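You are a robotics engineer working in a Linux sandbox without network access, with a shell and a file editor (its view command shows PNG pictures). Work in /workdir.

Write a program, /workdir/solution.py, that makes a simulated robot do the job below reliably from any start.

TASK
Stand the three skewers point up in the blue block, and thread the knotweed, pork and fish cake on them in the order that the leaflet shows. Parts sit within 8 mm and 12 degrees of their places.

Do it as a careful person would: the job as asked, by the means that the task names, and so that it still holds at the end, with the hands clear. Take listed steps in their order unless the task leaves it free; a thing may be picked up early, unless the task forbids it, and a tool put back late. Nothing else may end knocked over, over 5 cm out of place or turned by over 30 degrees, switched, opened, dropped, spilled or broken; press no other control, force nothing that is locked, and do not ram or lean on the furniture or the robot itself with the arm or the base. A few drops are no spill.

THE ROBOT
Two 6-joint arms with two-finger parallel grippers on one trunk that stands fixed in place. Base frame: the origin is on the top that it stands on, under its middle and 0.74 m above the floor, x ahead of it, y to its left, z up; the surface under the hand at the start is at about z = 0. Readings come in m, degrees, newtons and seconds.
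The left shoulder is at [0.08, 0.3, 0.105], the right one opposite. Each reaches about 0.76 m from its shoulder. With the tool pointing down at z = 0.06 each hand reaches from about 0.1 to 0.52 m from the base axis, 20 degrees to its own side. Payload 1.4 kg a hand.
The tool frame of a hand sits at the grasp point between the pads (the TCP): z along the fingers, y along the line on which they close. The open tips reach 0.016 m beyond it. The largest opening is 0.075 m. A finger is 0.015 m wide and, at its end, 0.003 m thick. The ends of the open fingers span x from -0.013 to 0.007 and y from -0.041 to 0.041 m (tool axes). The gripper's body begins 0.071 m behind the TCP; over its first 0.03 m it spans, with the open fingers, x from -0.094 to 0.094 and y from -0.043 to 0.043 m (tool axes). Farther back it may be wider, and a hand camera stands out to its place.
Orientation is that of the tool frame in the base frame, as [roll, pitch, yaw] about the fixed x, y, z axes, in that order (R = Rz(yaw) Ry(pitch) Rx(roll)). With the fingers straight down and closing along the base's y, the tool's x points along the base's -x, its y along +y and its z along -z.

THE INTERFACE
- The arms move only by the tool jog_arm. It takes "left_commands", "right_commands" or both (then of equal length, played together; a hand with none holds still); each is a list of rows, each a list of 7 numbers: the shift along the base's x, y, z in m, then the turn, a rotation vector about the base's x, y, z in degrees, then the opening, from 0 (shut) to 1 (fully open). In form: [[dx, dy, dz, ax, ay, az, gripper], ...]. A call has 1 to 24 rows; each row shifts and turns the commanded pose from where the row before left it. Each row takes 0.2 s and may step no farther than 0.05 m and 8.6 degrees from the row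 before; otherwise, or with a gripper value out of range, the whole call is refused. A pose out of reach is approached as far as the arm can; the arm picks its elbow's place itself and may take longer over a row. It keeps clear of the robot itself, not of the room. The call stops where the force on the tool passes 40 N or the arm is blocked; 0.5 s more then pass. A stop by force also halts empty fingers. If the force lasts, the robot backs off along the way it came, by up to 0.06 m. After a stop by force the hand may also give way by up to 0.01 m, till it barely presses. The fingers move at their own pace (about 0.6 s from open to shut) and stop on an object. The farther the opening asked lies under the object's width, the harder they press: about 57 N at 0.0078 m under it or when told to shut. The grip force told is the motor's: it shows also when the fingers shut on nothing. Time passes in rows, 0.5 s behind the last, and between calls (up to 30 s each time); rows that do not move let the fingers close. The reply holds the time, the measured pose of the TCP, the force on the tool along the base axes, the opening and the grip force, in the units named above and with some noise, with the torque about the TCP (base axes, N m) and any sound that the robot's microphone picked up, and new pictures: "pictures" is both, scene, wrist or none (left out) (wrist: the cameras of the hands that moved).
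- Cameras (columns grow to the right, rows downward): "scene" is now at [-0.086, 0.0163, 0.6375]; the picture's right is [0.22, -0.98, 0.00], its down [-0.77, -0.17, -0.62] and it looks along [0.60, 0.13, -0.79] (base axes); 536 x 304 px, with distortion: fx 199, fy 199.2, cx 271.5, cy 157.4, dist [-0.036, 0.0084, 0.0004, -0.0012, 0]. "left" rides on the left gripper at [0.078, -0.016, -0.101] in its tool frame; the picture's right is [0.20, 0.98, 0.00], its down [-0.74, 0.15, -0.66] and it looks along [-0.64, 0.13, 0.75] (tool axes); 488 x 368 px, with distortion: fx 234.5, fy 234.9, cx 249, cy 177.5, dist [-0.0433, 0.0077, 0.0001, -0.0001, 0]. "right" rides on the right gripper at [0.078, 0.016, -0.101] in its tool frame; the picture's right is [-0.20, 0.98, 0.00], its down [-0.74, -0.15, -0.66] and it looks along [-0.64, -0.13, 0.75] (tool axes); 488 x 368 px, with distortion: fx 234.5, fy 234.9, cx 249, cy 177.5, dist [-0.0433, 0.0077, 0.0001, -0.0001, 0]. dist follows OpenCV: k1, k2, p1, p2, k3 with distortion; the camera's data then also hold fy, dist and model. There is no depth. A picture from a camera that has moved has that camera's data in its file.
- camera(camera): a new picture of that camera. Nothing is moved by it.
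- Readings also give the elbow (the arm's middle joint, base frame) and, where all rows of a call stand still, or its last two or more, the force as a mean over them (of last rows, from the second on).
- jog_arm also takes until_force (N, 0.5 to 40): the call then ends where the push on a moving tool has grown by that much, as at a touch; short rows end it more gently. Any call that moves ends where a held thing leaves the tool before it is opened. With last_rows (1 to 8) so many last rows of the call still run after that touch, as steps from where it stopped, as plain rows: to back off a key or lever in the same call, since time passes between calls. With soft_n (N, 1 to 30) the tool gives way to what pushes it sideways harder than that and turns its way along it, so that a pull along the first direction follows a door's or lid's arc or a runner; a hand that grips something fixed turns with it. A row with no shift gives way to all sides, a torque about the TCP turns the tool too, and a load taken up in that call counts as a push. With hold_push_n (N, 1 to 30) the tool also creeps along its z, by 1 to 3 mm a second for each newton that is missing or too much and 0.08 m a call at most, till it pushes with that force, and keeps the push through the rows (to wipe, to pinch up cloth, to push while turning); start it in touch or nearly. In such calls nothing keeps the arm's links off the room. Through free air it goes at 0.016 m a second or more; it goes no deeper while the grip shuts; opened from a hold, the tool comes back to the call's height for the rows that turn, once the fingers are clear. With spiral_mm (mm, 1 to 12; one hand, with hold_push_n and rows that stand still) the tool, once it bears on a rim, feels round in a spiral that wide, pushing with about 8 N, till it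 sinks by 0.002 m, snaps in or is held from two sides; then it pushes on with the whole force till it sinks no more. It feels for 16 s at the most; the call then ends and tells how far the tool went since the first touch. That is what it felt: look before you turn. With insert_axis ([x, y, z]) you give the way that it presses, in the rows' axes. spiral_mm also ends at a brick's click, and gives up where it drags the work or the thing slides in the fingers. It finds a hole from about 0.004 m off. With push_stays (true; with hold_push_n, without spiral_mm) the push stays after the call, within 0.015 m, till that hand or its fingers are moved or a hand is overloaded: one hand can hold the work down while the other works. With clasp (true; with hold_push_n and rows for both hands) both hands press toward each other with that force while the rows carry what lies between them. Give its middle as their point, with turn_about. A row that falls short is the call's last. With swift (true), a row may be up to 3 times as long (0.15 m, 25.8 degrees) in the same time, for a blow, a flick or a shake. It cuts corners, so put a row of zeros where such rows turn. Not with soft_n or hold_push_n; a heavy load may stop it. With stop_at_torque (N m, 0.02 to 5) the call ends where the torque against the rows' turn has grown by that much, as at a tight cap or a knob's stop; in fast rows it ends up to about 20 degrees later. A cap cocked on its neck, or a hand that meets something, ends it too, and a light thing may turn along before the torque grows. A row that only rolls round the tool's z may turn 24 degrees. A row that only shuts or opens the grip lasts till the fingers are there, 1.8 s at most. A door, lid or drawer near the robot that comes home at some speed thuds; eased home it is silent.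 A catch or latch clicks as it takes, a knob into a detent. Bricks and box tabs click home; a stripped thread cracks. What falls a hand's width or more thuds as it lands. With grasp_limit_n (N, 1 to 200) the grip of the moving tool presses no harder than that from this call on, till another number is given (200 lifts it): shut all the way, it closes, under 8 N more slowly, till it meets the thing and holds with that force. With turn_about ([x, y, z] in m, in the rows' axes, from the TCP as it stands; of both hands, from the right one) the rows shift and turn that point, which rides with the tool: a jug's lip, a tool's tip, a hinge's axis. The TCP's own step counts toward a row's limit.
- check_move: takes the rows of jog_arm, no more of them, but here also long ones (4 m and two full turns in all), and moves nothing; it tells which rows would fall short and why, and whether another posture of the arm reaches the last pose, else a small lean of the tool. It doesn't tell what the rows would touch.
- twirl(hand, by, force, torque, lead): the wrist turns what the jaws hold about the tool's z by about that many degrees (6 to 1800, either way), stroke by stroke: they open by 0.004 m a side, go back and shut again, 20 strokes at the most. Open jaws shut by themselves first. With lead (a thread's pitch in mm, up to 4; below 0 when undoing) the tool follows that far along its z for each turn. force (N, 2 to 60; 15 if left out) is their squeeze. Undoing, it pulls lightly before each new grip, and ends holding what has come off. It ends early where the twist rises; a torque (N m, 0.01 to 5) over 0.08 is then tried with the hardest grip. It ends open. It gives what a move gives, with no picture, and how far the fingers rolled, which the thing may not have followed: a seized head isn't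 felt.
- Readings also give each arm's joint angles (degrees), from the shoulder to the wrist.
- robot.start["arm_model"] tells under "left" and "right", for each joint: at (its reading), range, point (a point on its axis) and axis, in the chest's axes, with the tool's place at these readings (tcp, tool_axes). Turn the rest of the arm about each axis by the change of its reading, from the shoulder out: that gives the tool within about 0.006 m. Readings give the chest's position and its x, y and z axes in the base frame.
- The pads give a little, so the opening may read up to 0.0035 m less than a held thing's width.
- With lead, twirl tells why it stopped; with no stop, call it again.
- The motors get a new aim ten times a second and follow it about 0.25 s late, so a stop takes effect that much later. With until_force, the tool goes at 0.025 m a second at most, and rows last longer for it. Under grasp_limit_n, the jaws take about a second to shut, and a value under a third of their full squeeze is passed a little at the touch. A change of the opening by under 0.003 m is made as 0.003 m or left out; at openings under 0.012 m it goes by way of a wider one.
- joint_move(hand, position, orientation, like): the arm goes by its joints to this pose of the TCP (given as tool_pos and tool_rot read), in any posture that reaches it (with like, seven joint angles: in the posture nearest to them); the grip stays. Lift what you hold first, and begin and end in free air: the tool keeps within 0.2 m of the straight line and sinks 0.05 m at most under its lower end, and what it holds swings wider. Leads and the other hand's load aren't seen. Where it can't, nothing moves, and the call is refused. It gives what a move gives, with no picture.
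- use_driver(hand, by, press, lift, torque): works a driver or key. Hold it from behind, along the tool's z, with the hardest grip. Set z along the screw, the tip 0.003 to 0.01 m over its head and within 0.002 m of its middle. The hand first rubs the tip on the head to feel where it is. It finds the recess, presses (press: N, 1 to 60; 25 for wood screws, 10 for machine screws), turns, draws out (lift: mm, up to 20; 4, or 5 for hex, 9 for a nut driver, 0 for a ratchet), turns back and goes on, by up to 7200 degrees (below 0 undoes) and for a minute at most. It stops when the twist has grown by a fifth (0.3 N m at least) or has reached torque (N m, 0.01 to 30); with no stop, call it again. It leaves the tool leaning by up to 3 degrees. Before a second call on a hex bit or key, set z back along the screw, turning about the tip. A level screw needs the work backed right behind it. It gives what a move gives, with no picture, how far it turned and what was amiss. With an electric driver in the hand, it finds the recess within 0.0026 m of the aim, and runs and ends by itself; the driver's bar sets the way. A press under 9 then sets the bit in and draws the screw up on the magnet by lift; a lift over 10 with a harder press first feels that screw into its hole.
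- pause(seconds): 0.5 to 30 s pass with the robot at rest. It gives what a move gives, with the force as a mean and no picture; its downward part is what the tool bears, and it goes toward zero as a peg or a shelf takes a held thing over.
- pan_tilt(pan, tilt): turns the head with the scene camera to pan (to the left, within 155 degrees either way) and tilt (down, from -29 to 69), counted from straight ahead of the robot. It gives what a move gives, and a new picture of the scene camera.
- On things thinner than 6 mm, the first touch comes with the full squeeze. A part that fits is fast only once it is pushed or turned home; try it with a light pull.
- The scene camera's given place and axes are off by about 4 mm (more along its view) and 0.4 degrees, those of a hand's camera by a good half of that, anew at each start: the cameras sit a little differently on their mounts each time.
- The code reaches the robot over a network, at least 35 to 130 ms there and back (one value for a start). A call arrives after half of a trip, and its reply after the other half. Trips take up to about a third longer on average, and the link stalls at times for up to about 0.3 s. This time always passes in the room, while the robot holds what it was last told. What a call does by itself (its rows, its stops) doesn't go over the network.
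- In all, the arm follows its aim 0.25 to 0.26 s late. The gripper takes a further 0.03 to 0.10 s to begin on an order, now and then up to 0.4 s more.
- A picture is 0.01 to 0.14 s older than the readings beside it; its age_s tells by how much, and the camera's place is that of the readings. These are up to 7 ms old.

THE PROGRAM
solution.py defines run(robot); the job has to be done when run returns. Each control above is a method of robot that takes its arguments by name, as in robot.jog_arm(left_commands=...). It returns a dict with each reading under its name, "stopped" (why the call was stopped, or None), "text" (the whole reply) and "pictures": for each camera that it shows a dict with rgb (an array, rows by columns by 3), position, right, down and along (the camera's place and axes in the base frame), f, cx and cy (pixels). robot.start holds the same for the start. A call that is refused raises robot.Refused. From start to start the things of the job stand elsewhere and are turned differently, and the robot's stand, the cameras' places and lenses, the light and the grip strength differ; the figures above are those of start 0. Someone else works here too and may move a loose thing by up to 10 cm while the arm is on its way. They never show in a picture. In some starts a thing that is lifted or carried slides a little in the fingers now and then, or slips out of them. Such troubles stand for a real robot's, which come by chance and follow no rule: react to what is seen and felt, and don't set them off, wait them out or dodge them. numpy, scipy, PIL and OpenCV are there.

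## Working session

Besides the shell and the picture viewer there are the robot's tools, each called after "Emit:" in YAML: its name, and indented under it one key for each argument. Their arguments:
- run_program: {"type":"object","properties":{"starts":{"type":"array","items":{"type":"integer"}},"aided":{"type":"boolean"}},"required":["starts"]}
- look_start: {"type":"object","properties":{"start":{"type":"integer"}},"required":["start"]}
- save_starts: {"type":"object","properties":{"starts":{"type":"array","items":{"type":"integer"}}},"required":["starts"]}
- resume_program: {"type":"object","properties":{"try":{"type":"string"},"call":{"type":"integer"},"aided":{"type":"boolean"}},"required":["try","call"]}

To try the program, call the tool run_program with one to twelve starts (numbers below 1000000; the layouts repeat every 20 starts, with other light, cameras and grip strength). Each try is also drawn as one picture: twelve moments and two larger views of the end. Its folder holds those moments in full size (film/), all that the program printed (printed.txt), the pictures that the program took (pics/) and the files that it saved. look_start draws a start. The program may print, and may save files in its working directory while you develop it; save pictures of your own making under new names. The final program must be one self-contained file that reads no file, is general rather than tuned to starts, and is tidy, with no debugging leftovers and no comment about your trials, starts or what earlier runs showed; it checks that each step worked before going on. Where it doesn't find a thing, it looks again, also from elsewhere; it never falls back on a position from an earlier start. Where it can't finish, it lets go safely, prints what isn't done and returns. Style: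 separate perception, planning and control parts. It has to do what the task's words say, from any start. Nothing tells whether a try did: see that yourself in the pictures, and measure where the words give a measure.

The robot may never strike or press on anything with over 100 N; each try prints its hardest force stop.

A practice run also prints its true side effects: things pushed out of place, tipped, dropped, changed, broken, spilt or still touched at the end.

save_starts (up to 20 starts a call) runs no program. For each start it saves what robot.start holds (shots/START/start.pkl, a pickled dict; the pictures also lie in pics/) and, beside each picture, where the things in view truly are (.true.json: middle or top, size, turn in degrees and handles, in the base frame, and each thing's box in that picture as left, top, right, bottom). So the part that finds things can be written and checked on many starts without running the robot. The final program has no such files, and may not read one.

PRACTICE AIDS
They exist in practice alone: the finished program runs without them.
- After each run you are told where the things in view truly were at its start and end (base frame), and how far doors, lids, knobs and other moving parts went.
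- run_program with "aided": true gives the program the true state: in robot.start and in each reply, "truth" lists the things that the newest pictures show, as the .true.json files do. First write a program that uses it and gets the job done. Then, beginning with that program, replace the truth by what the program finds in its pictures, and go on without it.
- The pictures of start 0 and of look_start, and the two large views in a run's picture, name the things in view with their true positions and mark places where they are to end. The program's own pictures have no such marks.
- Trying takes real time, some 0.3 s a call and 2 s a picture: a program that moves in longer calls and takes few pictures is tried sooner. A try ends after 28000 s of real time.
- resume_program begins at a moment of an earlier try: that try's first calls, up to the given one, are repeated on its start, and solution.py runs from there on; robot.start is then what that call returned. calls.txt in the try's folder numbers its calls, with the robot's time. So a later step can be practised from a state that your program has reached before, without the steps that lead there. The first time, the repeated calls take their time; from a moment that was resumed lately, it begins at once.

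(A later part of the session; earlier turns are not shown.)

View /workdir/tmp/a.png

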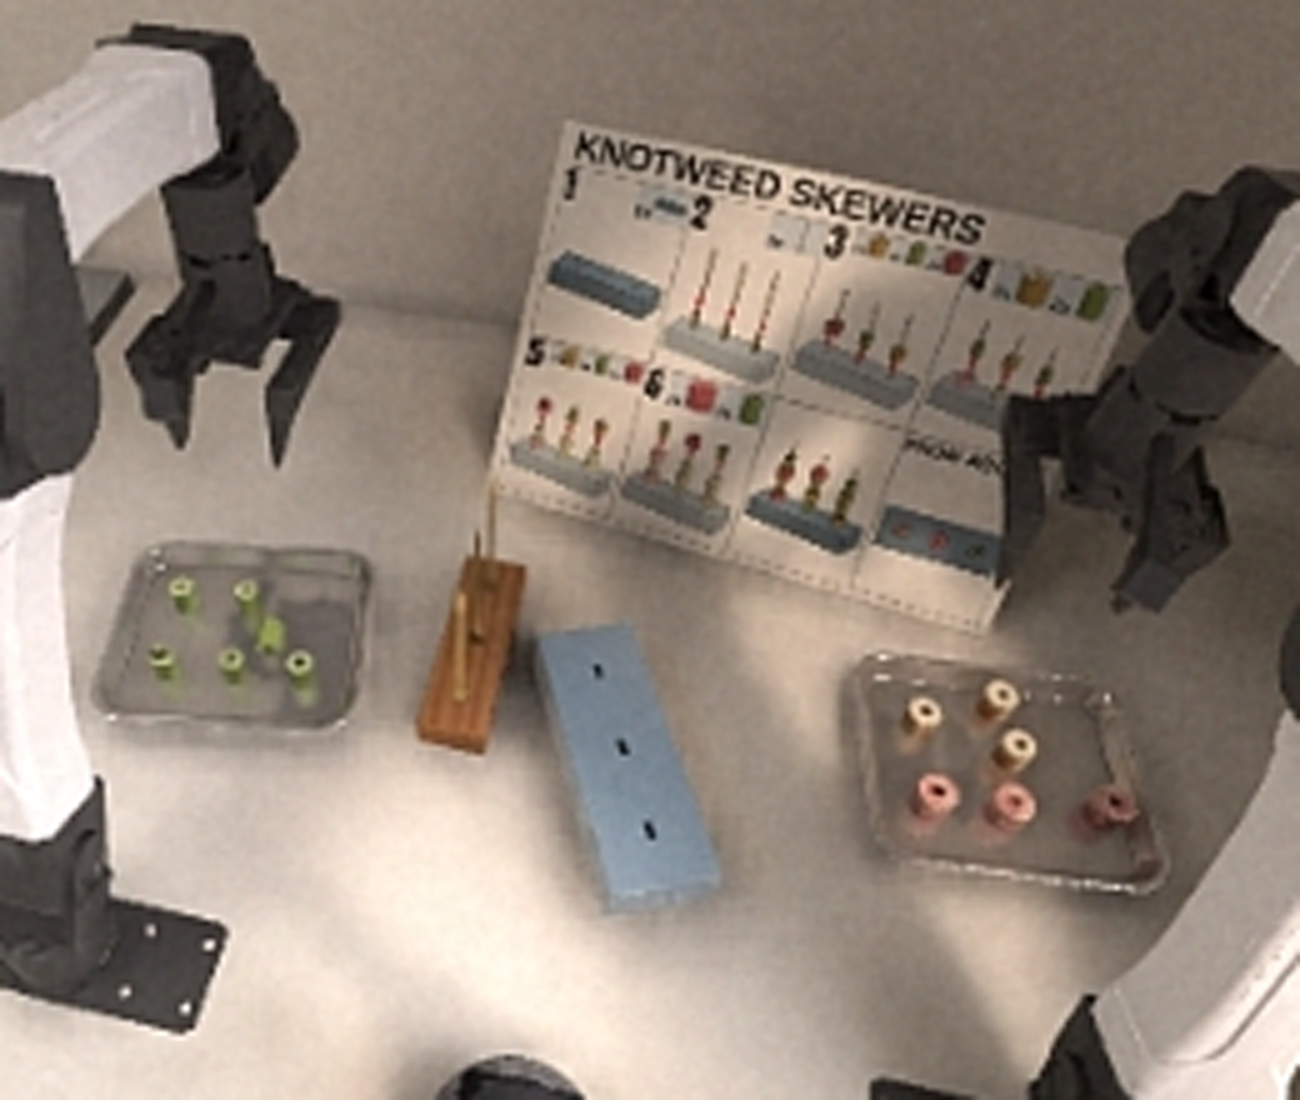

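View /workdir/tmp/m0.png

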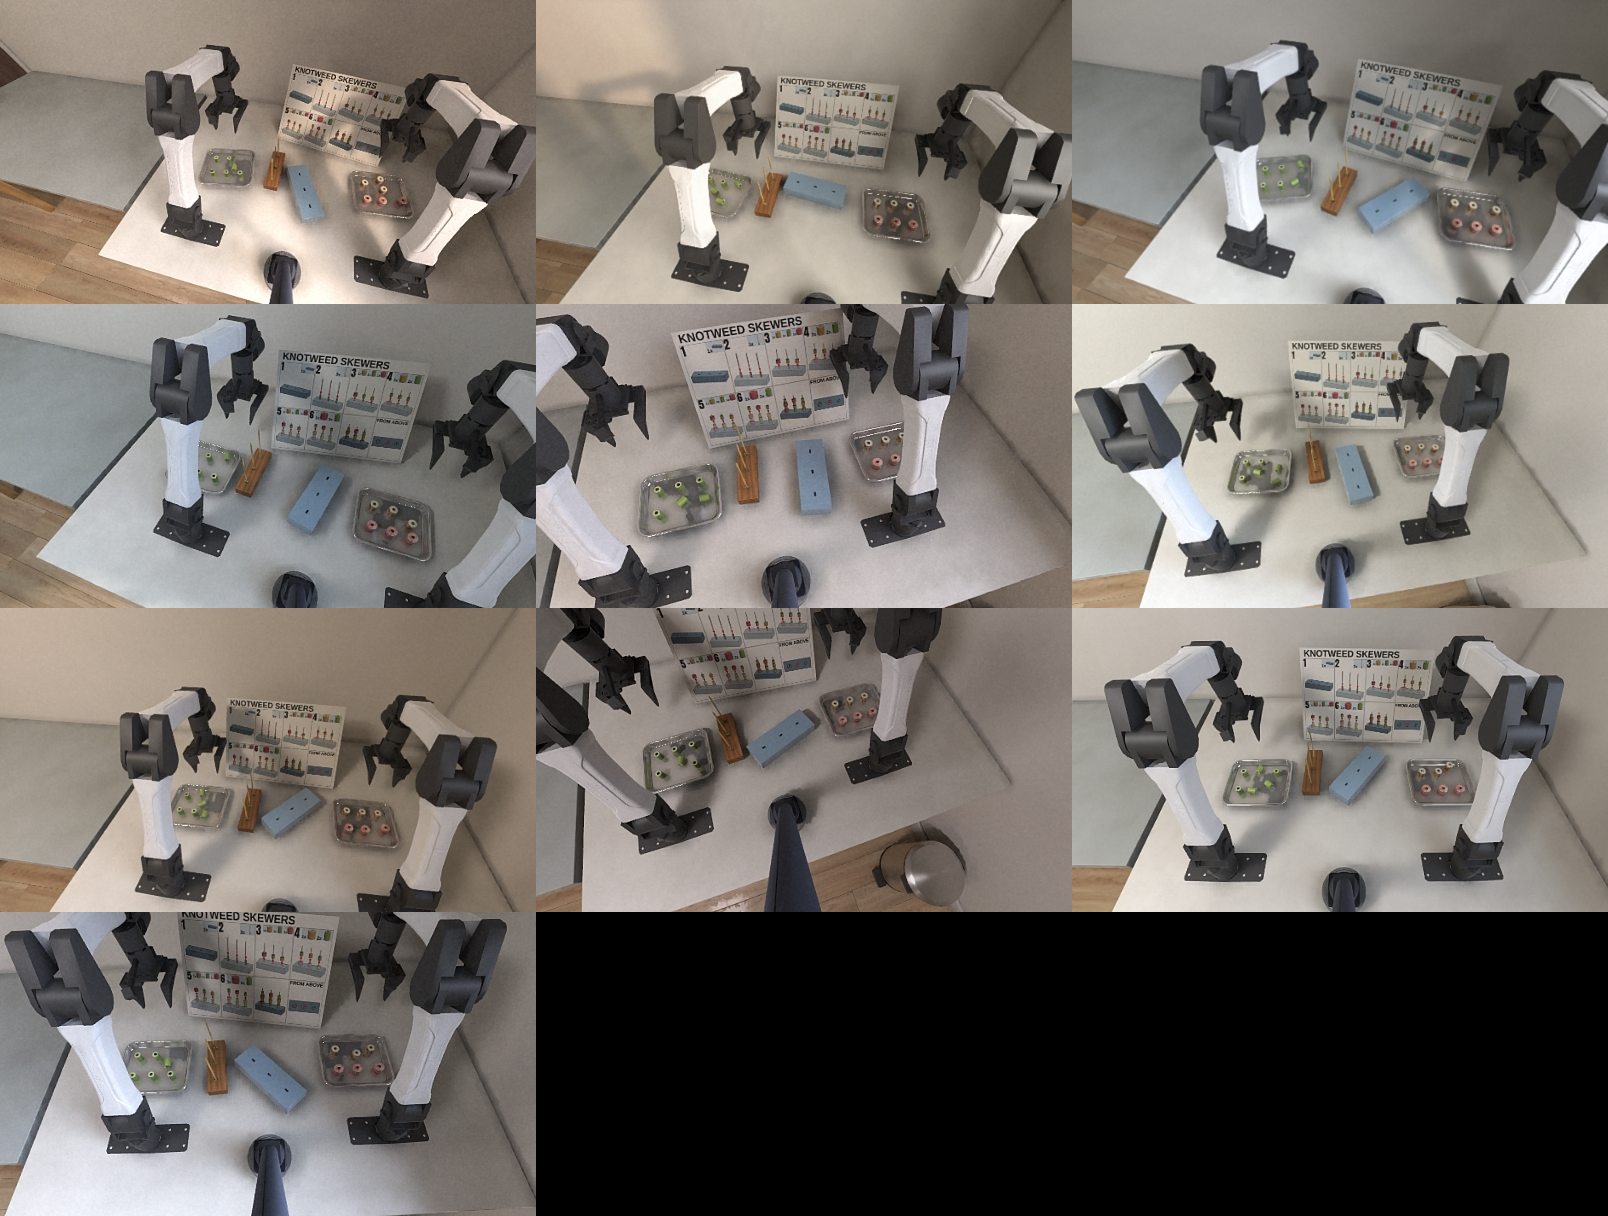

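View /workdir/tmp/m1.png

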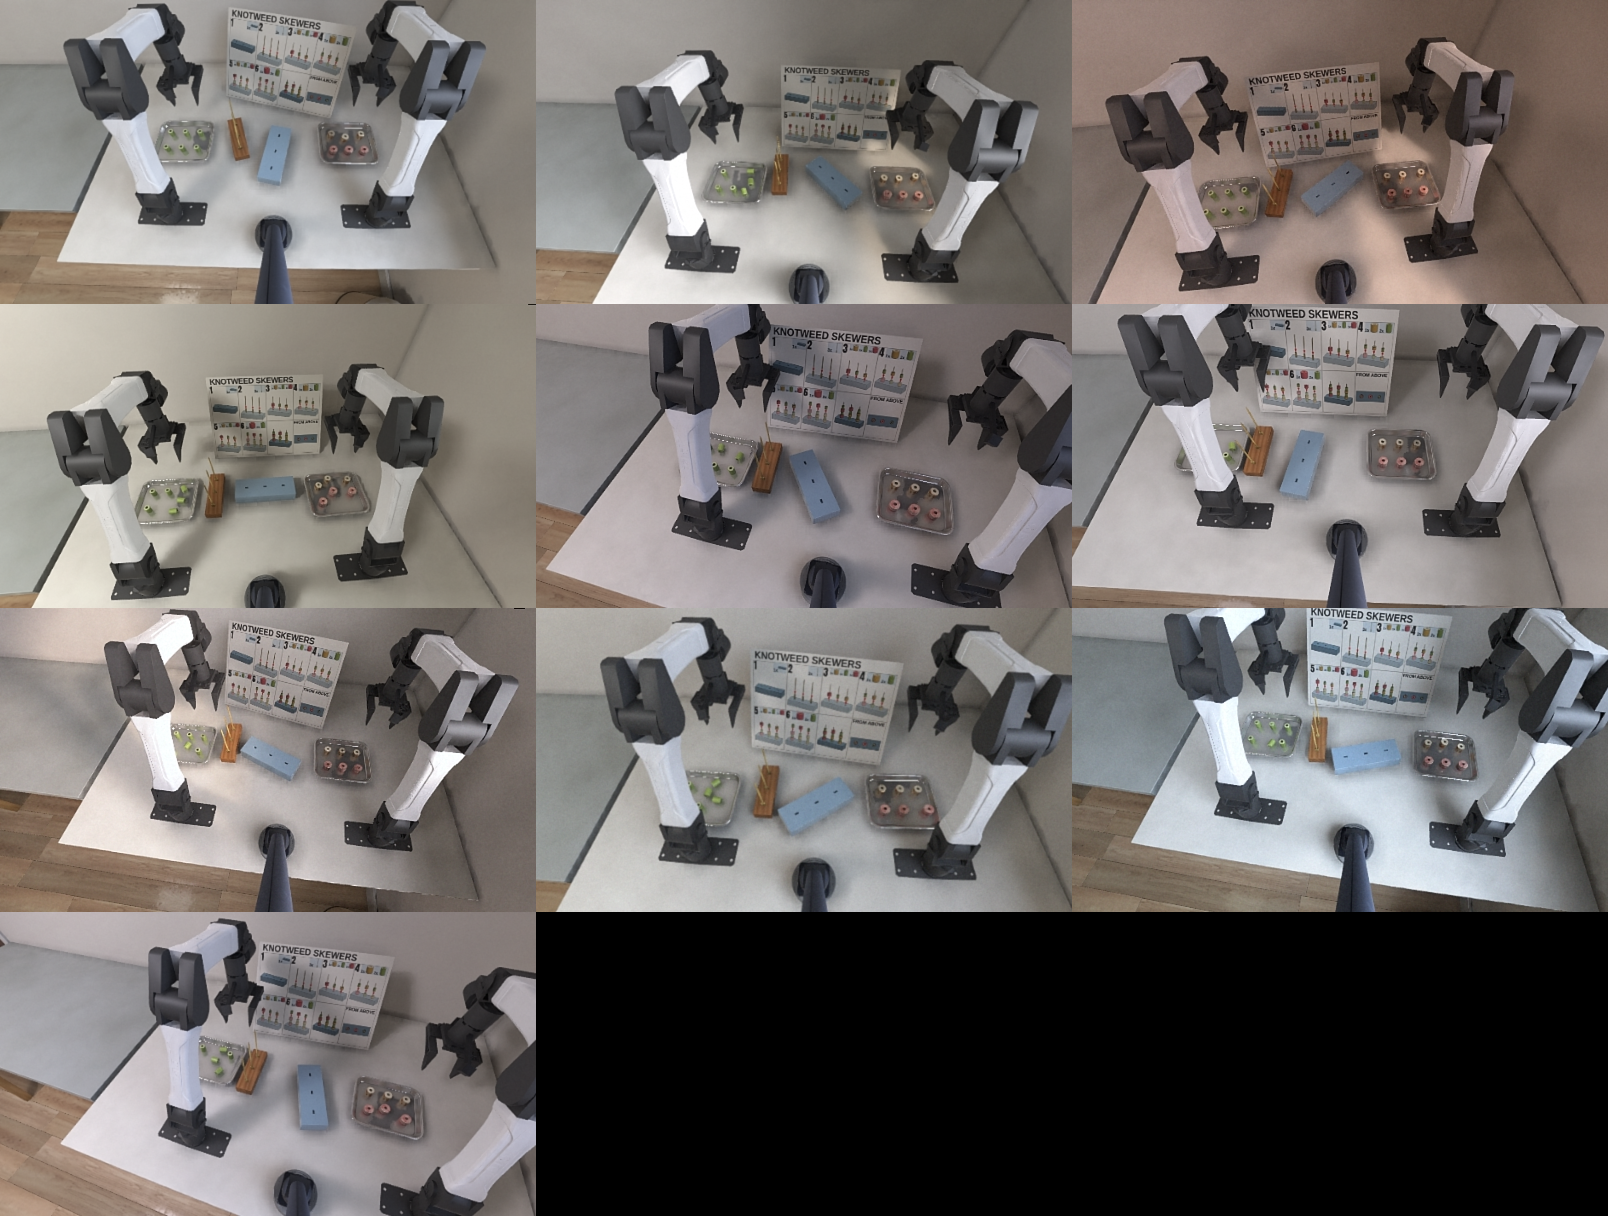

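```bash
cd /workdir; python3 -c "
import json,pickle
for i in range(20):
    T={}
    for c in ['scene','left','right']:
        for t in json.load(open(f'shots/{i}/pics/000_{c}.true.json'))['things']:
            T[(t['name'],tuple(t['centre']))]=t
    d=pickle.load(open(f'shots/{i}/start.pkl','rb'))
    print('==',i,d['left_tool_pos'],d['right_tool_pos'],d['head pan, tilt'],d['pictures']['scene']['position'],d['pictures']['scene']['f'],d['pictures']['left']['f'],d['pictures']['right']['f'])
    for n in sorted(set(k[0] for k in T)):
        print('  ',n[:8],' '.join('(%d,%d,%d y%d t%d)'%(t['centre'][0]*1000,t['centre'][1]*1000,t['centre'][2]*1000,t['yaw'],t['tilt']) for k,t in T.items() if k[0]==n), set(tuple(t['size']) for k,t in T.items() if k[0]==n) if i<2 else '')
"
```

```text
== 0 [0.3976, 0.297, 0.1257] [0.3992, -0.297, 0.127] [12.4, 52.0] [-0.086   0.0163  0.6375] 199.0 234.5 234.5
   bamboo s (280,93,81 y-90 t2) (330,92,81 y-90 t2) (380,92,81 y-90 t2) {(0.01, 0.004, 0.15)}
   blue ske (259,-26,20 y24 t0) {(0.2, 0.072, 0.04)}
   fish cak (347,-238,12 y-85 t0) (375,-295,12 y-177 t0) (334,-303,12 y174 t0) {(0.023, 0.023, 0.022)}
   knotweed (267,317,13 y-81 t0) (275,266,13 y-81 t0) (284,215,13 y-81 t0) (330,328,13 y-81 t0) (338,276,13 y-81 t0) (309,249,10 y167 t90) {(0.018, 0.018, 0.024)}
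   pork rol (283,-243,12 y-85 t0) (288,-295,12 y-85 t0) (302,-363,12 y35 t0) {(0.027, 0.027, 0.022)}
== 1 [0.3975, 0.2971, 0.1143] [0.3971, -0.2969, 0.1215] [9.6, 47.2] [-0.0808  0.0134  0.6441] 223.2 234.5 234.5
   bamboo s (267,207,81 y-91 t2) (317,206,81 y-91 t2) (367,206,81 y-91 t2) {(0.01, 0.004, 0.15)}
   blue ske (354,57,20 y-99 t0) {(0.2, 0.072, 0.04)}
   fish cak (342,-148,12 y-90 t0) (342,-200,12 y-90 t0) (342,-252,12 y-90 t0) {(0.023, 0.023, 0.022)}
   knotweed (299,395,10 y70 t90) (267,361,10 y87 t90) (340,429,13 y-96 t0) (334,377,13 y-96 t0) (343,328,10 y67 t90) {(0.018, 0.018, 0.024)}
   pork rol (278,-148,12 y-90 t0) (278,-200,12 y-90 t0) (278,-252,12 y-90 t0) {(0.027, 0.027, 0.022)}
   skewer h (319,206,13 y-91 t0) {(0.05, 0.16, 0.026)}
== 2 [0.3977, 0.2972, 0.1171] [0.3974, -0.2972, 0.1209] [15.2, 49.3] [-0.0842  0.0206  0.6412] 244.2 234.5 234.5
   bamboo s (250,149,81 y-99 t2) (299,141,81 y-99 t2) (348,133,81 y-99 t2) 
   blue ske (291,-23,20 y-43 t0) 
   fish cak (340,-194,12 y-85 t0) (344,-245,12 y-85 t0) (346,-309,12 y90 t0) 
   knotweed (250,370,13 y-69 t0) (269,321,13 y-69 t0) (294,288,10 y28 t90) (310,393,13 y-69 t0) (329,345,13 y-69 t0) (363,296,10 y81 t90) 
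   pork rol (276,-199,12 y-85 t0) (280,-251,12 y-85 t0) (285,-303,12 y-85 t0) 
== 3 [0.3973, 0.2971, 0.113] [0.3979, -0.2971, 0.12] [19.3, 53.8] [-0.0901  0.0245  0.6351] 245.0 234.5 234.5
   bamboo s (236,212,81 y-93 t2) (286,209,81 y-93 t2) (336,207,81 y-93 t2) 
   blue ske (261,9,20 y-14 t0) 
   fish cak (292,-148,12 y-90 t0) (292,-200,12 y-90 t0) (267,-251,12 y89 t0) 
   knotweed (228,365,13 y-90 t0) (228,313,13 y-90 t0) (292,417,13 y-90 t0) (292,365,13 y-90 t0) (314,313,10 y83 t90) 
   pork rol (228,-148,12 y-90 t0) (228,-200,12 y-90 t0) (228,-252,12 y-90 t0) 
   skewer h (289,209,13 y-93 t0) 
== 4 [0.3964, 0.2969, 0.1148] [0.3974, -0.2966, 0.1214] [-15.1, 57.6] [-0.0925 -0.0182  0.6303] 268.3 234.5 234.5
   bamboo s (234,47,81 y-97 t2) (284,41,81 y-97 t2) (334,35,81 y-97 t2) 
   blue ske (234,-120,20 y170 t0) 
   fish cak (292,-298,12 y-90 t0) (292,-350,12 y-90 t0) (292,-402,12 y-90 t0) 
   knotweed (228,267,13 y-90 t0) (252,213,10 y-7 t90) (247,156,10 y-52 t90) (292,267,13 y-90 t0) (292,215,13 y-90 t0) (292,163,13 y-90 t0) 
   pork rol (228,-298,12 y-90 t0) (228,-350,12 y-90 t0) 
   pork rol (260,-350,9 y-90 t0) 
== 5 [0.3957, 0.2972, 0.1131] [0.3977, -0.297, 0.1207] [-8.1, 56.2] [-0.0891 -0.0101  0.6321] 216.3 234.5 234.5
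   bamboo s (284,30,81 y-88 t2) (334,32,81 y-88 t2) (384,34,81 y-88 t2) 
   blue ske (268,-89,20 y6 t0) 
   fish cak (342,-298,12 y-90 t0) (342,-350,12 y-90 t0) (332,-400,12 y-177 t0) 
   knotweed (297,270,13 y-95 t0) (321,224,10 y-59 t90) (277,162,10 y34 t90) (361,264,13 y-95 t0) (356,212,13 y-95 t0) (328,157,10 y85 t90) 
   pork rol (278,-298,12 y-90 t0) (278,-350,12 y-90 t0) (278,-402,12 y-90 t0) 
== 6 [0.3973, 0.2971, 0.105] [0.3976, -0.2971, 0.1182] [6.7, 46.1] [-0.0793  0.0095  0.6456] 215.7 234.5 234.5
   bamboo s (263,130,81 y-91 t2) (313,129,81 y-91 t2) (363,128,81 y-91 t2) 
   blue ske (316,-12,20 y135 t0) 
   fish cak (342,-198,12 y-90 t0) (342,-250,12 y-90 t0) (342,-302,12 y-90 t0) 
   knotweed (278,367,13 y-90 t0) (278,315,13 y-90 t0) (276,282,10 y108 t90) (342,367,13 y-90 t0) (318,304,10 y138 t90) (361,319,10 y69 t90) 
   pork rol (278,-198,12 y-90 t0) (278,-250,12 y-90 t0) (289,-315,12 y88 t0) 
== 7 [0.3963, 0.2969, 0.1161] [0.3967, -0.2973, 0.1233] [-18.7, 68.6] [-0.1064 -0.0182  0.6182] 222.2 234.5 234.5
   bamboo s (231,100,81 y-89 t2) (281,101,81 y-89 t2) (331,102,81 y-89 t2) 
   blue ske (226,-49,20 y112 t0) 
   fish cak (292,-248,12 y-90 t0) (292,-300,12 y-90 t0) (292,-352,12 y-90 t0) 
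   knotweed (228,317,13 y-90 t0) (255,257,10 y-10 t90) (228,213,13 y-90 t0) (292,317,13 y-90 t0) (292,265,13 y-90 t0) (292,213,13 y-90 t0) 
   pork rol (228,-248,12 y-90 t0) (228,-300,12 y-90 t0) (228,-352,12 y-90 t0) 
== 8 [0.3988, 0.2968, 0.1183] [0.3976, -0.297, 0.1205] [-0.2, 53.3] [-8.540e-02 -2.000e-04  6.358e-01] 238.6 234.5 234.5
   bamboo s (295,99,81 y-91 t2) (345,98,81 y-91 t2) (395,97,81 y-91 t2) 
   blue ske (333,-45,20 y-37 t0) 
   fish cak (342,-248,12 y-90 t0) (342,-300,12 y-90 t0) (367,-343,12 y176 t0) 
   knotweed (278,317,13 y-90 t0) (280,279,10 y71 t90) (302,232,10 y58 t90) (342,317,13 y-90 t0) (357,272,10 y-22 t90) (342,213,13 y-90 t0) 
   pork rol (278,-248,12 y-90 t0) (278,-300,12 y-90 t0) (278,-352,12 y-90 t0) 
== 9 [0.3988, 0.2969, 0.1157] [0.3978, -0.2973, 0.1191] [-1.9, 61.9] [-0.095  -0.0022  0.6254] 250.3 234.5 234.5
   bamboo s (199,135,81 y-86 t2) (249,139,81 y-86 t2) (299,143,81 y-86 t2) 
   blue ske (207,-6,20 y-137 t0) 
   fish cak (292,-198,12 y-90 t0) (276,-257,12 y17 t0) (292,-302,12 y-90 t0) 
   knotweed (228,367,13 y-90 t0) (228,315,13 y-90 t0) (228,263,13 y-90 t0) (292,367,13 y-90 t0) (292,315,13 y-90 t0) (270,282,10 y144 t90) 
   pork rol (228,-198,12 y-90 t0) (228,-250,12 y-90 t0) (230,-312,12 y-102 t0) 
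== 10 [0.397, 0.2967, 0.1125] [0.3979, -0.297, 0.1191] [1.1, 61.3] [-0.0943  0.0012  0.626 ] 212.7 234.5 234.5
   bamboo s (271,114,81 y-75 t2) (319,126,81 y-75 t2) (367,139,81 y-75 t2) 
   blue ske (256,-3,20 y-12 t0) 
   fish cak (342,-198,12 y-90 t0) (329,-245,12 y103 t0) (342,-302,12 y-90 t0) 
   knotweed (278,367,13 y-90 t0) (278,315,13 y-90 t0) (278,263,13 y-90 t0) (342,367,13 y-90 t0) (342,315,13 y-90 t0) (342,263,13 y-90 t0) 
   pork rol (278,-198,12 y-90 t0) (278,-250,12 y-90 t0) (278,-302,12 y-90 t0) 
== 11 [0.3976, 0.2962, 0.1272] [0.3992, -0.2972, 0.1268] [2.5, 50.8] [-0.0831  0.0033  0.6391] 212.1 234.5 234.5
   bamboo s (295,112,81 y-86 t2) (345,115,81 y-86 t2) (395,118,81 y-86 t2) 
   blue ske (319,-66,20 y-137 t0) 
   fish cak (342,-248,12 y-90 t0) (342,-300,12 y-90 t0) (353,-361,12 y116 t0) 
   knotweed (276,318,13 y-91 t0) (276,266,13 y-91 t0) (355,225,10 y-123 t90) (340,317,13 y-91 t0) (268,229,10 y166 t90) (309,216,10 y143 t90) 
   pork rol (278,-248,12 y-90 t0) (278,-300,12 y-90 t0) (278,-352,12 y-90 t0) 
== 12 [0.3976, 0.2968, 0.1019] [0.3976, -0.2969, 0.1207] [-6.5, 52.5] [-0.0851 -0.0085  0.6369] 222.8 234.5 234.5
   bamboo s (225,162,81 y-100 t2) (275,153,81 y-100 t2) (324,144,81 y-100 t2) 
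   blue ske (271,-18,20 y-54 t0) 
   fish cak (292,-198,12 y-90 t0) (292,-250,12 y-90 t0) (294,-315,12 y-14 t0) 
   knotweed (228,367,13 y-90 t0) (228,315,13 y-90 t0) (228,263,13 y-90 t0) (292,367,13 y-90 t0) (292,315,13 y-90 t0) (292,263,13 y-90 t0) 
   pork rol (228,-198,12 y-90 t0) (228,-250,12 y-90 t0) (228,-302,12 y-90 t0) 
== 13 [0.3978, 0.2966, 0.1196] [0.3978, -0.2968, 0.1209] [-4.6, 49.7] [-0.0821 -0.0062  0.6405] 213.7 234.5 234.5
   bamboo s (267,151,81 y-91 t2) (317,151,81 y-91 t2) (367,151,81 y-91 t2) 
   blue ske (322,-18,20 y90 t0) 
   fish cak (326,-206,12 y-89 t0) (352,-245,12 y-34 t0) (346,-315,12 y-118 t0) 
   knotweed (278,367,13 y-90 t0) (267,284,10 y-52 t90) (307,266,10 y-128 t90) (342,367,13 y-90 t0) (342,315,13 y-90 t0) (351,264,10 y91 t90) 
   pork rol (262,-208,12 y-89 t0) (300,-253,12 y-104 t0) (295,-319,12 y-108 t0) 
== 14 [0.3974, 0.2969, 0.1135] [0.3975, -0.2972, 0.1212] [13.6, 56.5] [-0.0909  0.0168  0.6317] 251.2 234.5 234.5
   bamboo s (214,212,81 y-86 t2) (264,216,81 y-86 t2) (314,220,81 y-86 t2) 
   blue ske (235,76,20 y34 t0) 
   fish cak (292,-148,12 y-90 t0) (292,-200,12 y-90 t0) (292,-252,12 y-90 t0) 
   knotweed (228,365,13 y-90 t0) (228,313,13 y-90 t0) (292,417,13 y-90 t0) (296,378,10 y115 t90) (280,311,10 y127 t90) 
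   pork rol (228,-148,12 y-90 t0) (228,-200,12 y-90 t0) (228,-252,12 y-90 t0) 
   skewer h (266,216,13 y-86 t0) 
== 15 [0.3982, 0.2971, 0.1255] [0.3975, -0.2966, 0.1254] [2.3, 62.2] [-0.0954  0.0026  0.625 ] 236.9 234.5 234.5
   bamboo s (202,273,81 y-92 t2) (252,272,81 y-92 t2) (302,270,81 y-92 t2) 
   blue ske (211,130,20 y171 t0) 
   fish cak (292,-98,12 y-90 t0) (292,-150,12 y-90 t0) (292,-202,12 y-90 t0) 
   knotweed (228,363,13 y-90 t0) (292,467,13 y-90 t0) (265,359,10 y-168 t90) 
   knotweed (260,415,9 y-90 t0) 
   pork rol (228,-98,12 y-90 t0) (228,-150,12 y-90 t0) (228,-202,12 y-90 t0) 
   skewer h (254,272,13 y-92 t0) 
   skewer l (500,91,133 y-90 t0) 
== 16 [0.3982, 0.297, 0.1196] [0.3968, -0.2973, 0.1225] [7.0, 60.5] [-0.0938  0.0082  0.6268] 205.2 234.5 234.5
   bamboo s (282,201,81 y-88 t2) (332,203,81 y-88 t2) (382,205,81 y-88 t2) 
   blue ske (279,53,20 y66 t0) 
   fish cak (342,-148,12 y-90 t0) (342,-200,12 y-90 t0) (342,-252,12 y-90 t0) 
   knotweed (301,364,10 y-7 t90) (278,313,13 y-90 t0) (342,417,13 y-90 t0) (342,365,13 y-90 t0) (342,313,13 y-90 t0) 
   pork rol (278,-148,12 y-90 t0) (278,-200,12 y-90 t0) (278,-252,12 y-90 t0) 
   skewer h (334,203,13 y-88 t0) 
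== 17 [0.3972, 0.2981, 0.122] [0.3987, -0.2972, 0.127] [3.6, 56.1] [-0.0885  0.0045  0.6322] 240.8 234.5 234.5
   bamboo s (184,147,81 y-91 t2) (234,147,81 y-91 t2) (284,146,81 y-91 t2) 
   blue ske (194,2,20 y125 t0) 
   fish cak (258,-185,12 y-88 t0) (260,-237,12 y-88 t0) (261,-289,12 y-88 t0) 
   knotweed (174,329,13 y-91 t0) (199,286,10 y126 t90) (239,380,13 y-91 t0) (220,320,10 y21 t90) (255,305,10 y-116 t90) 
   pork rol (194,-187,12 y-88 t0) (196,-239,12 y-88 t0) (200,-308,12 y73 t0) 
   pork rol (228,-238,9 y-88 t0) 
== 18 [0.3985, 0.2967, 0.116] [0.3978, -0.2974, 0.1209] [8.2, 61.8] [-0.0955  0.0093  0.6254] 226.5 234.5 234.5
   bamboo s (260,146,81 y-83 t2) (310,152,81 y-83 t2) (359,157,81 y-83 t2) 
   blue ske (263,-5,20 y-71 t0) 
   fish cak (342,-198,12 y-90 t0) (353,-251,12 y-157 t0) (342,-302,12 y-90 t0) 
   knotweed (278,367,13 y-90 t0) (275,300,10 y75 t90) (278,263,13 y-90 t0) (342,367,13 y-90 t0) (342,315,13 y-90 t0) (342,263,13 y-90 t0) 
   pork rol (278,-198,12 y-90 t0) (278,-250,12 y-90 t0) (278,-302,12 y-90 t0) 
== 19 [0.3973, 0.297, 0.1275] [0.396, -0.2971, 0.1213] [17.9, 54.6] [-0.0903  0.0226  0.6341] 235.8 234.5 234.5
   bamboo s (253,220,81 y-90 t2) (303,220,81 y-90 t2) (353,220,81 y-90 t2) 
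   blue ske (269,21,20 y-163 t0) 
   fish cak (342,-148,12 y-90 t0) (342,-200,12 y-90 t0) (342,-252,12 y-90 t0) 
   knotweed (278,417,13 y-90 t0) (311,356,10 y-65 t90) (272,324,10 y-4 t90) (342,417,13 y-90 t0) (360,348,10 y-74 t90) (342,313,13 y-90 t0) 
   pork rol (278,-148,12 y-90 t0) (294,-194,12 y-161 t0) (278,-252,12 y-90 t0) 
```

```bash
cd /workdir; python3 -c "
import cv2,numpy as np
ims=[cv2.imread(f'shots/{i}/pics/000_right.png') for i in range(12)]
cv2.imwrite(f'tmp/m0.png',np.vstack([np.hstack(ims[r*4:r*4+4]) for r in range(3)]))
"
```

```text
(no output)
```

View /workdir/tmp/m0.png

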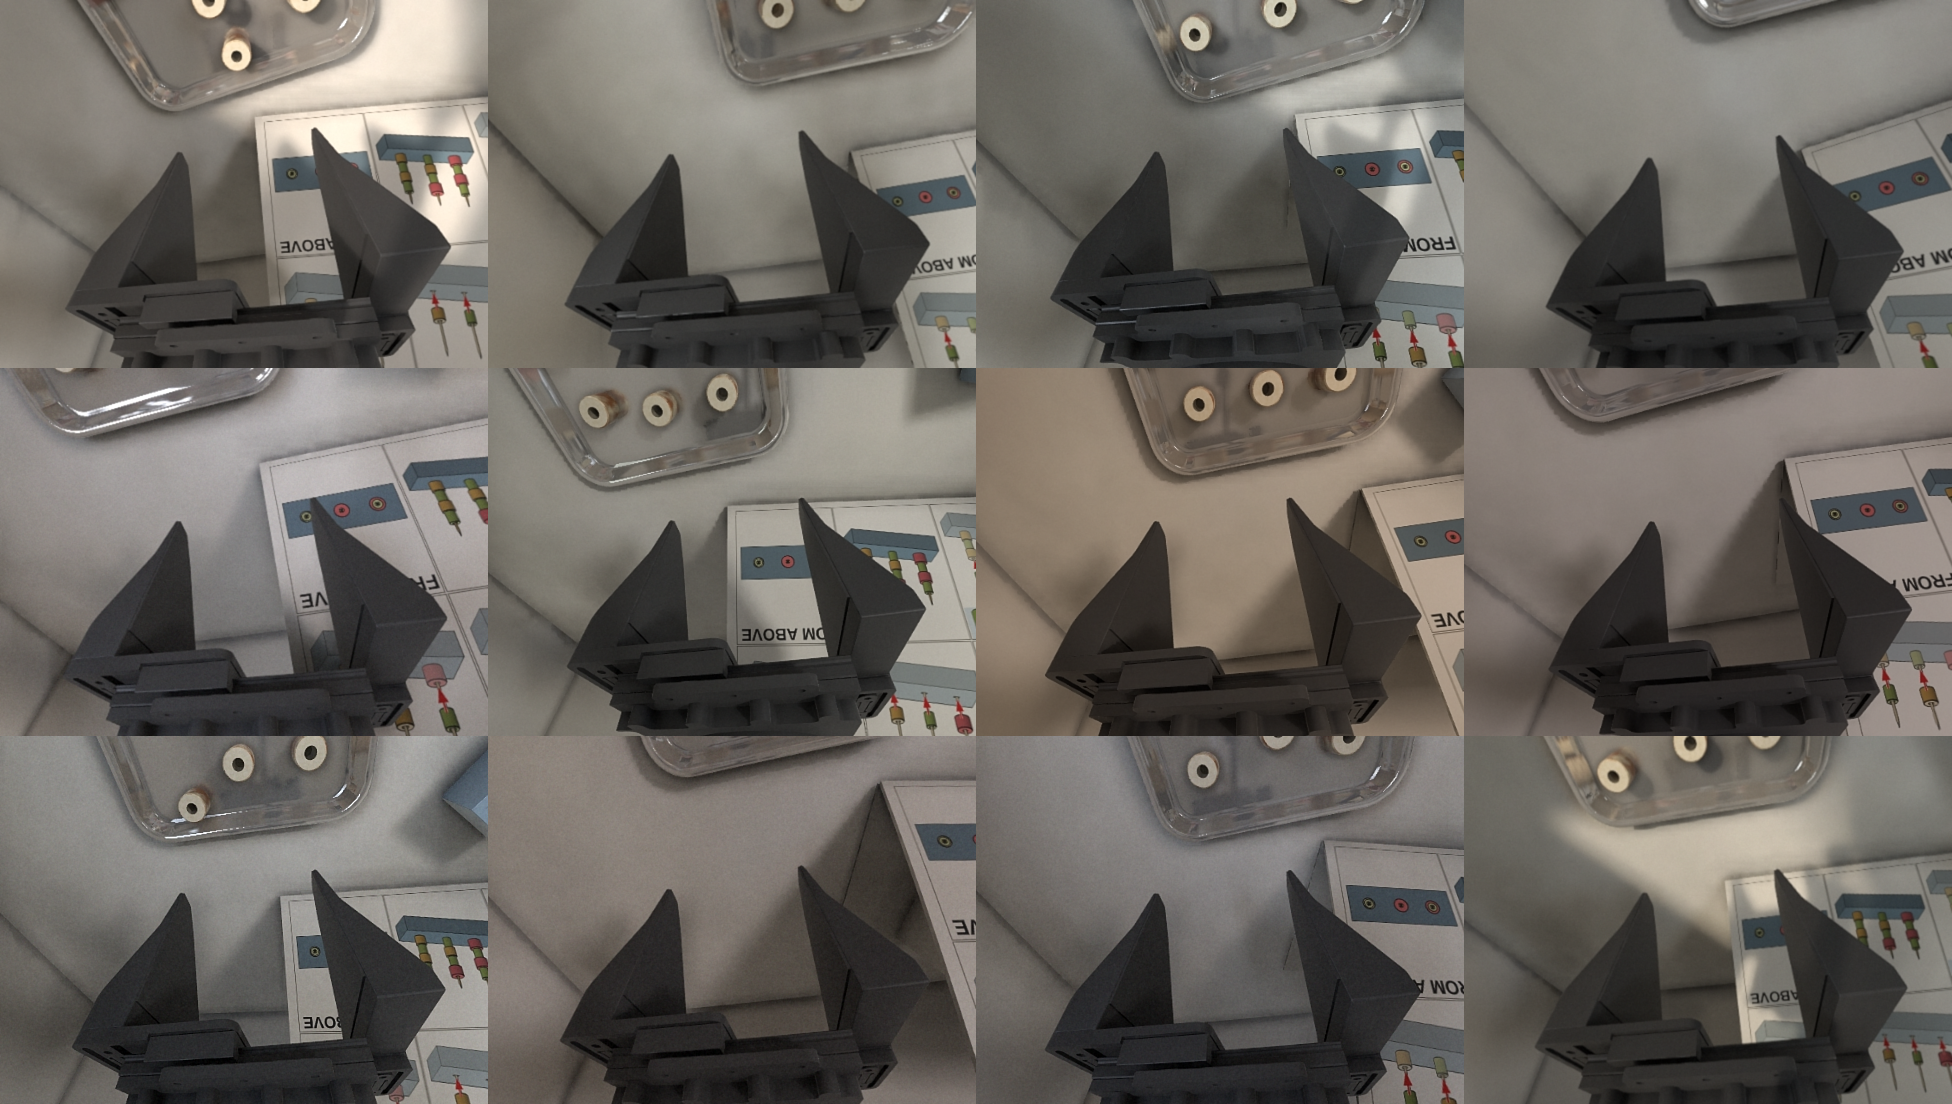

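```bash
mkdir -p /workdir/dev; cd /workdir/dev; cat > kin.py <<'EOF'
import numpy as np
from scipy.spatial.transform import Rotation as Rot
def rotv(v):
    return Rot.from_rotvec(v).as_matrix()
def logr(R):
    return Rot.from_matrix(R).as_rotvec()
def rpy(a):
    return Rot.from_euler('xyz',a,degrees=True).as_matrix()
def torpy(R):
    return Rot.from_matrix(R).as_euler('xyz',degrees=True)
DOWN=np.diag([-1.,1,-1])
def tool(az,tilt,roll=0.):
    """fingers tilted from straight down toward azimuth az; roll about tool z"""
    r=np.radians
    return rotv([0,0,r(az)])@rotv([0,-r(tilt),0])@DOWN@rotv([0,0,r(roll)])
J=[0,1,3,4,5,6]
class Kin:
    def __init__(s,start,side):
        m=start['arm_model'][side]; c=np.array(start['chest position'])
        s.q0=np.radians(np.array(m['at'])[J]); s.lim=np.radians(np.array(m['range'])[J])
        s.pt=np.array(m['point'])[J]+c; s.ax=np.array(m['axis'])[J]; s.ax/=np.linalg.norm(s.ax,axis=1)[:,None]
        s.p0=np.array(m['tcp'])+c; s.R0=Rot.from_matrix(np.array(m['tool_axes']).T).as_matrix()
    def fk(s,q,full=False):
        R=np.eye(3);t=np.zeros(3);P=[];A=[]
        for i in range(6):
            P.append(R@s.pt[i]+t);A.append(R@s.ax[i])
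            Ri=rotv(s.ax[i]*(q[i]-s.q0[i])); t=R@(s.pt[i]-Ri@s.pt[i])+t; R=R@Ri
        p=R@s.p0+t
        if full: return p,R@s.R0,np.array(P),np.array(A)
        return p,R@s.R0
    def ik(s,p,R,q=None):
        q=s.q0.copy() if q is None else q.copy()
        for it in range(60):
            pp,RR,P,A=s.fk(q,True)
            e=np.r_[p-pp,0.2*logr(R@RR.T)]
            if np.linalg.norm(e)<1e-5: break
            Jm=np.r_[np.cross(A,pp-P).T,0.2*A.T]
            dq=np.linalg.solve(Jm.T@Jm+1e-5*np.eye(6),Jm.T@e)
            q=q+dq*min(1,0.4/np.abs(dq).max())
        margin=np.degrees(np.minimum(q-s.lim[:,0],s.lim[:,1]-q).min())
        return q,(margin if np.linalg.norm(e)<1e-3 else -99)
EOF
python3 -c "
from kin import *
import pickle
d=pickle.load(open('../shots/0/start.pkl','rb'))
k=Kin(d,'left')
print(k.fk(k.q0))
np.set_printoptions(precision=0,suppress=True,linewidth=200)
for z in [0.012,0.06,0.10,0.14,0.18,0.22,0.26]:
  print('z',z)
  for r in [0.12,0.16,0.2,0.25,0.3,0.35,0.4,0.45,0.5,0.55]:
    ok=[t for t in range(-60,121,5) if k.ik(np.array([0.06+r,0.3,z]),tool(0,t))[1]>1]
    print('  r',r,min(ok) if ok else None,max(ok) if ok else None,end=';')
  print()
"

```

```text
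(array([0.3976, 0.297 , 0.1257]), array([[-9.99768761e-01, -4.77893908e-04, -2.14987589e-02],
       [-4.23059997e-04,  9.99996646e-01, -2.55503756e-03],
       [ 2.14999078e-02, -2.54535147e-03, -9.99765610e-01]]))
z 0.012
  r 0.12 -60 40;  r 0.16 -55 50;  r 0.2 -45 50;  r 0.25 -35 55;  r 0.3 -25 65;  r 0.35 -20 75;  r 0.4 -10 80;  r 0.45 0 80;  r 0.5 10 85;  r 0.55 20 90;
z 0.06
  r 0.12 -50 45;  r 0.16 -40 55;  r 0.2 -35 65;  r 0.25 -25 65;  r 0.3 -20 70;  r 0.35 -10 85;  r 0.4 -5 85;  r 0.45 5 90;  r 0.5 15 90;  r 0.55 25 95;
z 0.1
  r 0.12 -25 50;  r 0.16 -25 60;  r 0.2 -20 70;  r 0.25 -15 75;  r 0.3 -10 80;  r 0.35 -5 90;  r 0.4 0 90;  r 0.45 10 95;  r 0.5 20 95;  r 0.55 30 100;
z 0.14
  r 0.12 -5 60;  r 0.16 -10 65;  r 0.2 -10 75;  r 0.25 -5 85;  r 0.3 -5 85;  r 0.35 0 95;  r 0.4 5 95;  r 0.45 15 100;  r 0.5 25 100;  r 0.55 35 105;
z 0.18
  r 0.12 15 65;  r 0.16 5 70;  r 0.2 5 80;  r 0.25 5 95;  r 0.3 5 95;  r 0.35 10 105;  r 0.4 15 105;  r 0.45 20 105;  r 0.5 30 105;  r 0.55 40 110;
z 0.22
  r 0.12 25 70;  r 0.16 20 80;  r 0.2 15 85;  r 0.25 15 105;  r 0.3 15 105;  r 0.35 15 110;  r 0.4 20 110;  r 0.45 25 110;  r 0.5 35 110;  r 0.55 45 115;
z 0.26
  r 0.12 40 80;  r 0.16 30 85;  r 0.2 25 95;  r 0.25 25 115;  r 0.3 25 115;  r 0.35 25 115;  r 0.4 30 115;  r 0.45 35 115;  r 0.5 40 115;  r 0.55 50 120;
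```

View /workdir/runs/002_start1/pics/000_scene.png

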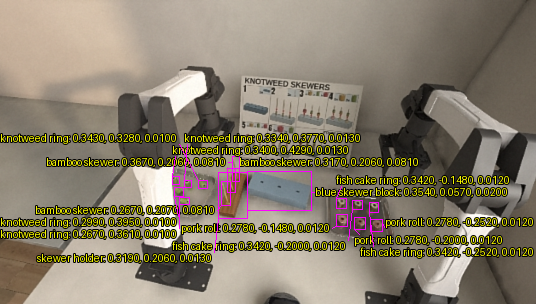

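```bash
cd /workdir; cat dev/kin.py > solution.py; cat >> solution.py <<'EOF'

import os,pickle,time
np.set_printoptions(precision=4,suppress=True,linewidth=200)
class Arm:
    def __init__(s,robot,side):
        s.robot=robot;s.side=side;s.upd(robot.start);s.cp=s.p.copy();s.cR=s.R.copy();s.g=1.;s.k=Kin(robot.start,side)
    def upd(s,r):
        s.r=r;s.p=np.array(r[s.side+'_tool_pos']);s.R=rpy(r[s.side+'_tool_rot']);s.q=np.array(r[s.side+'_joint angles'])
    def go(s,p,R,g=None,pictures=None,hold=0,**kw):
        if g is not None: s.g=g
        p=np.array(p,float)
        d=p-s.p;w=np.degrees(logr(R@s.R.T))
        n=int(max(1,np.ceil(np.linalg.norm(d)/0.03),np.ceil(np.linalg.norm(w)/8)))
        rows=[[*(d/n),*(w/n),s.g]]*n+[[0,0,0,0,0,0,s.g]]*hold
        if pictures: kw['pictures']=pictures
        r=s.robot.jog_arm(**{s.side+'_commands':[[float(x) for x in q] for q in rows]},**kw)
        s.upd(r)
        print(s.side,'t',r['time_s'],'err',(s.p-p)*1000,np.degrees(logr(s.R@R.T)),r['stopped'],r[s.side+'_wrist_force'],s.q)
        return r
def run(robot):
    print(os.getcwd(),os.listdir('.'),os.path.exists('/workdir/dev/kin.py'),dir(robot))
    L=Arm(robot,'left');Rr=Arm(robot,'right')
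    r=L.go([0.30,0.33,0.2],tool(0,20),pictures='wrist');print(r['text']);print(r.keys())
    Rr.go([0.30,-0.30,0.2],tool(0,20),pictures='wrist')
    Rr.go([0.36,-0.14,0.2],tool(10,35),pictures='wrist')
    Rr.go([0.41,-0.12,0.17],tool(5,35),pictures='wrist')
    Rr.go([0.41,-0.22,0.17],tool(-5,35),pictures='wrist')
    Rr.go([0.41,-0.12,0.11],tool(5,35),pictures='wrist')
    Rr.go([0.25,-0.10,0.16],tool(45,10),pictures='wrist')
    Rr.go([0.27,-0.04,0.11],tool(45,0),pictures='wrist')
    L.go([0.30,0.18,0.2],tool(-35,25),pictures='wrist')
    L.go([0.29,0.17,0.11],tool(-40,25),pictures='wrist')
    L.go([0.25,0.15,0.11],tool(-50,35),pictures='wrist')
    L.go([0.25,0.15,0.2],tool(-50,35),pictures='wrist')
    Rr.go([0.25,-0.04,0.2],tool(50,35),pictures='both')
    robot.camera(camera='left')
    L.go([0.27,0.3,0.2],tool(0,15))
    L.go([0.29,0.28,0.08],tool(0,0),pictures='wrist')
    for i in range(3):
        r=robot.jog_arm(left_commands=[[0,0,0,0,0,0,1]]);print(r['left_tool_pos'],r['left_tool_rot'],r['time_s'])
    for i in range(8):
        r=robot.jog_arm(left_commands=[[0.001,0,0,0,0,0,1]]);print(r['left_tool_pos'],r['left_tool_rot'])
    for i in range(8):
        r=robot.jog_arm(left_commands=[[0,0.001,0,0,0,0,1]]);print(r['left_tool_pos'],r['left_tool_rot'])
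    for i in range(8):
        r=robot.jog_arm(left_commands=[[0,0,0.001,0,0,0,1]]);print(r['left_tool_pos'],r['left_tool_rot'])
    r=robot.jog_arm(left_commands=[[0,0,0,0,0,0,0]],pictures='wrist');print(r['text'])
    print(r.get('truth'))
EOF
```

```text
(no output)
```

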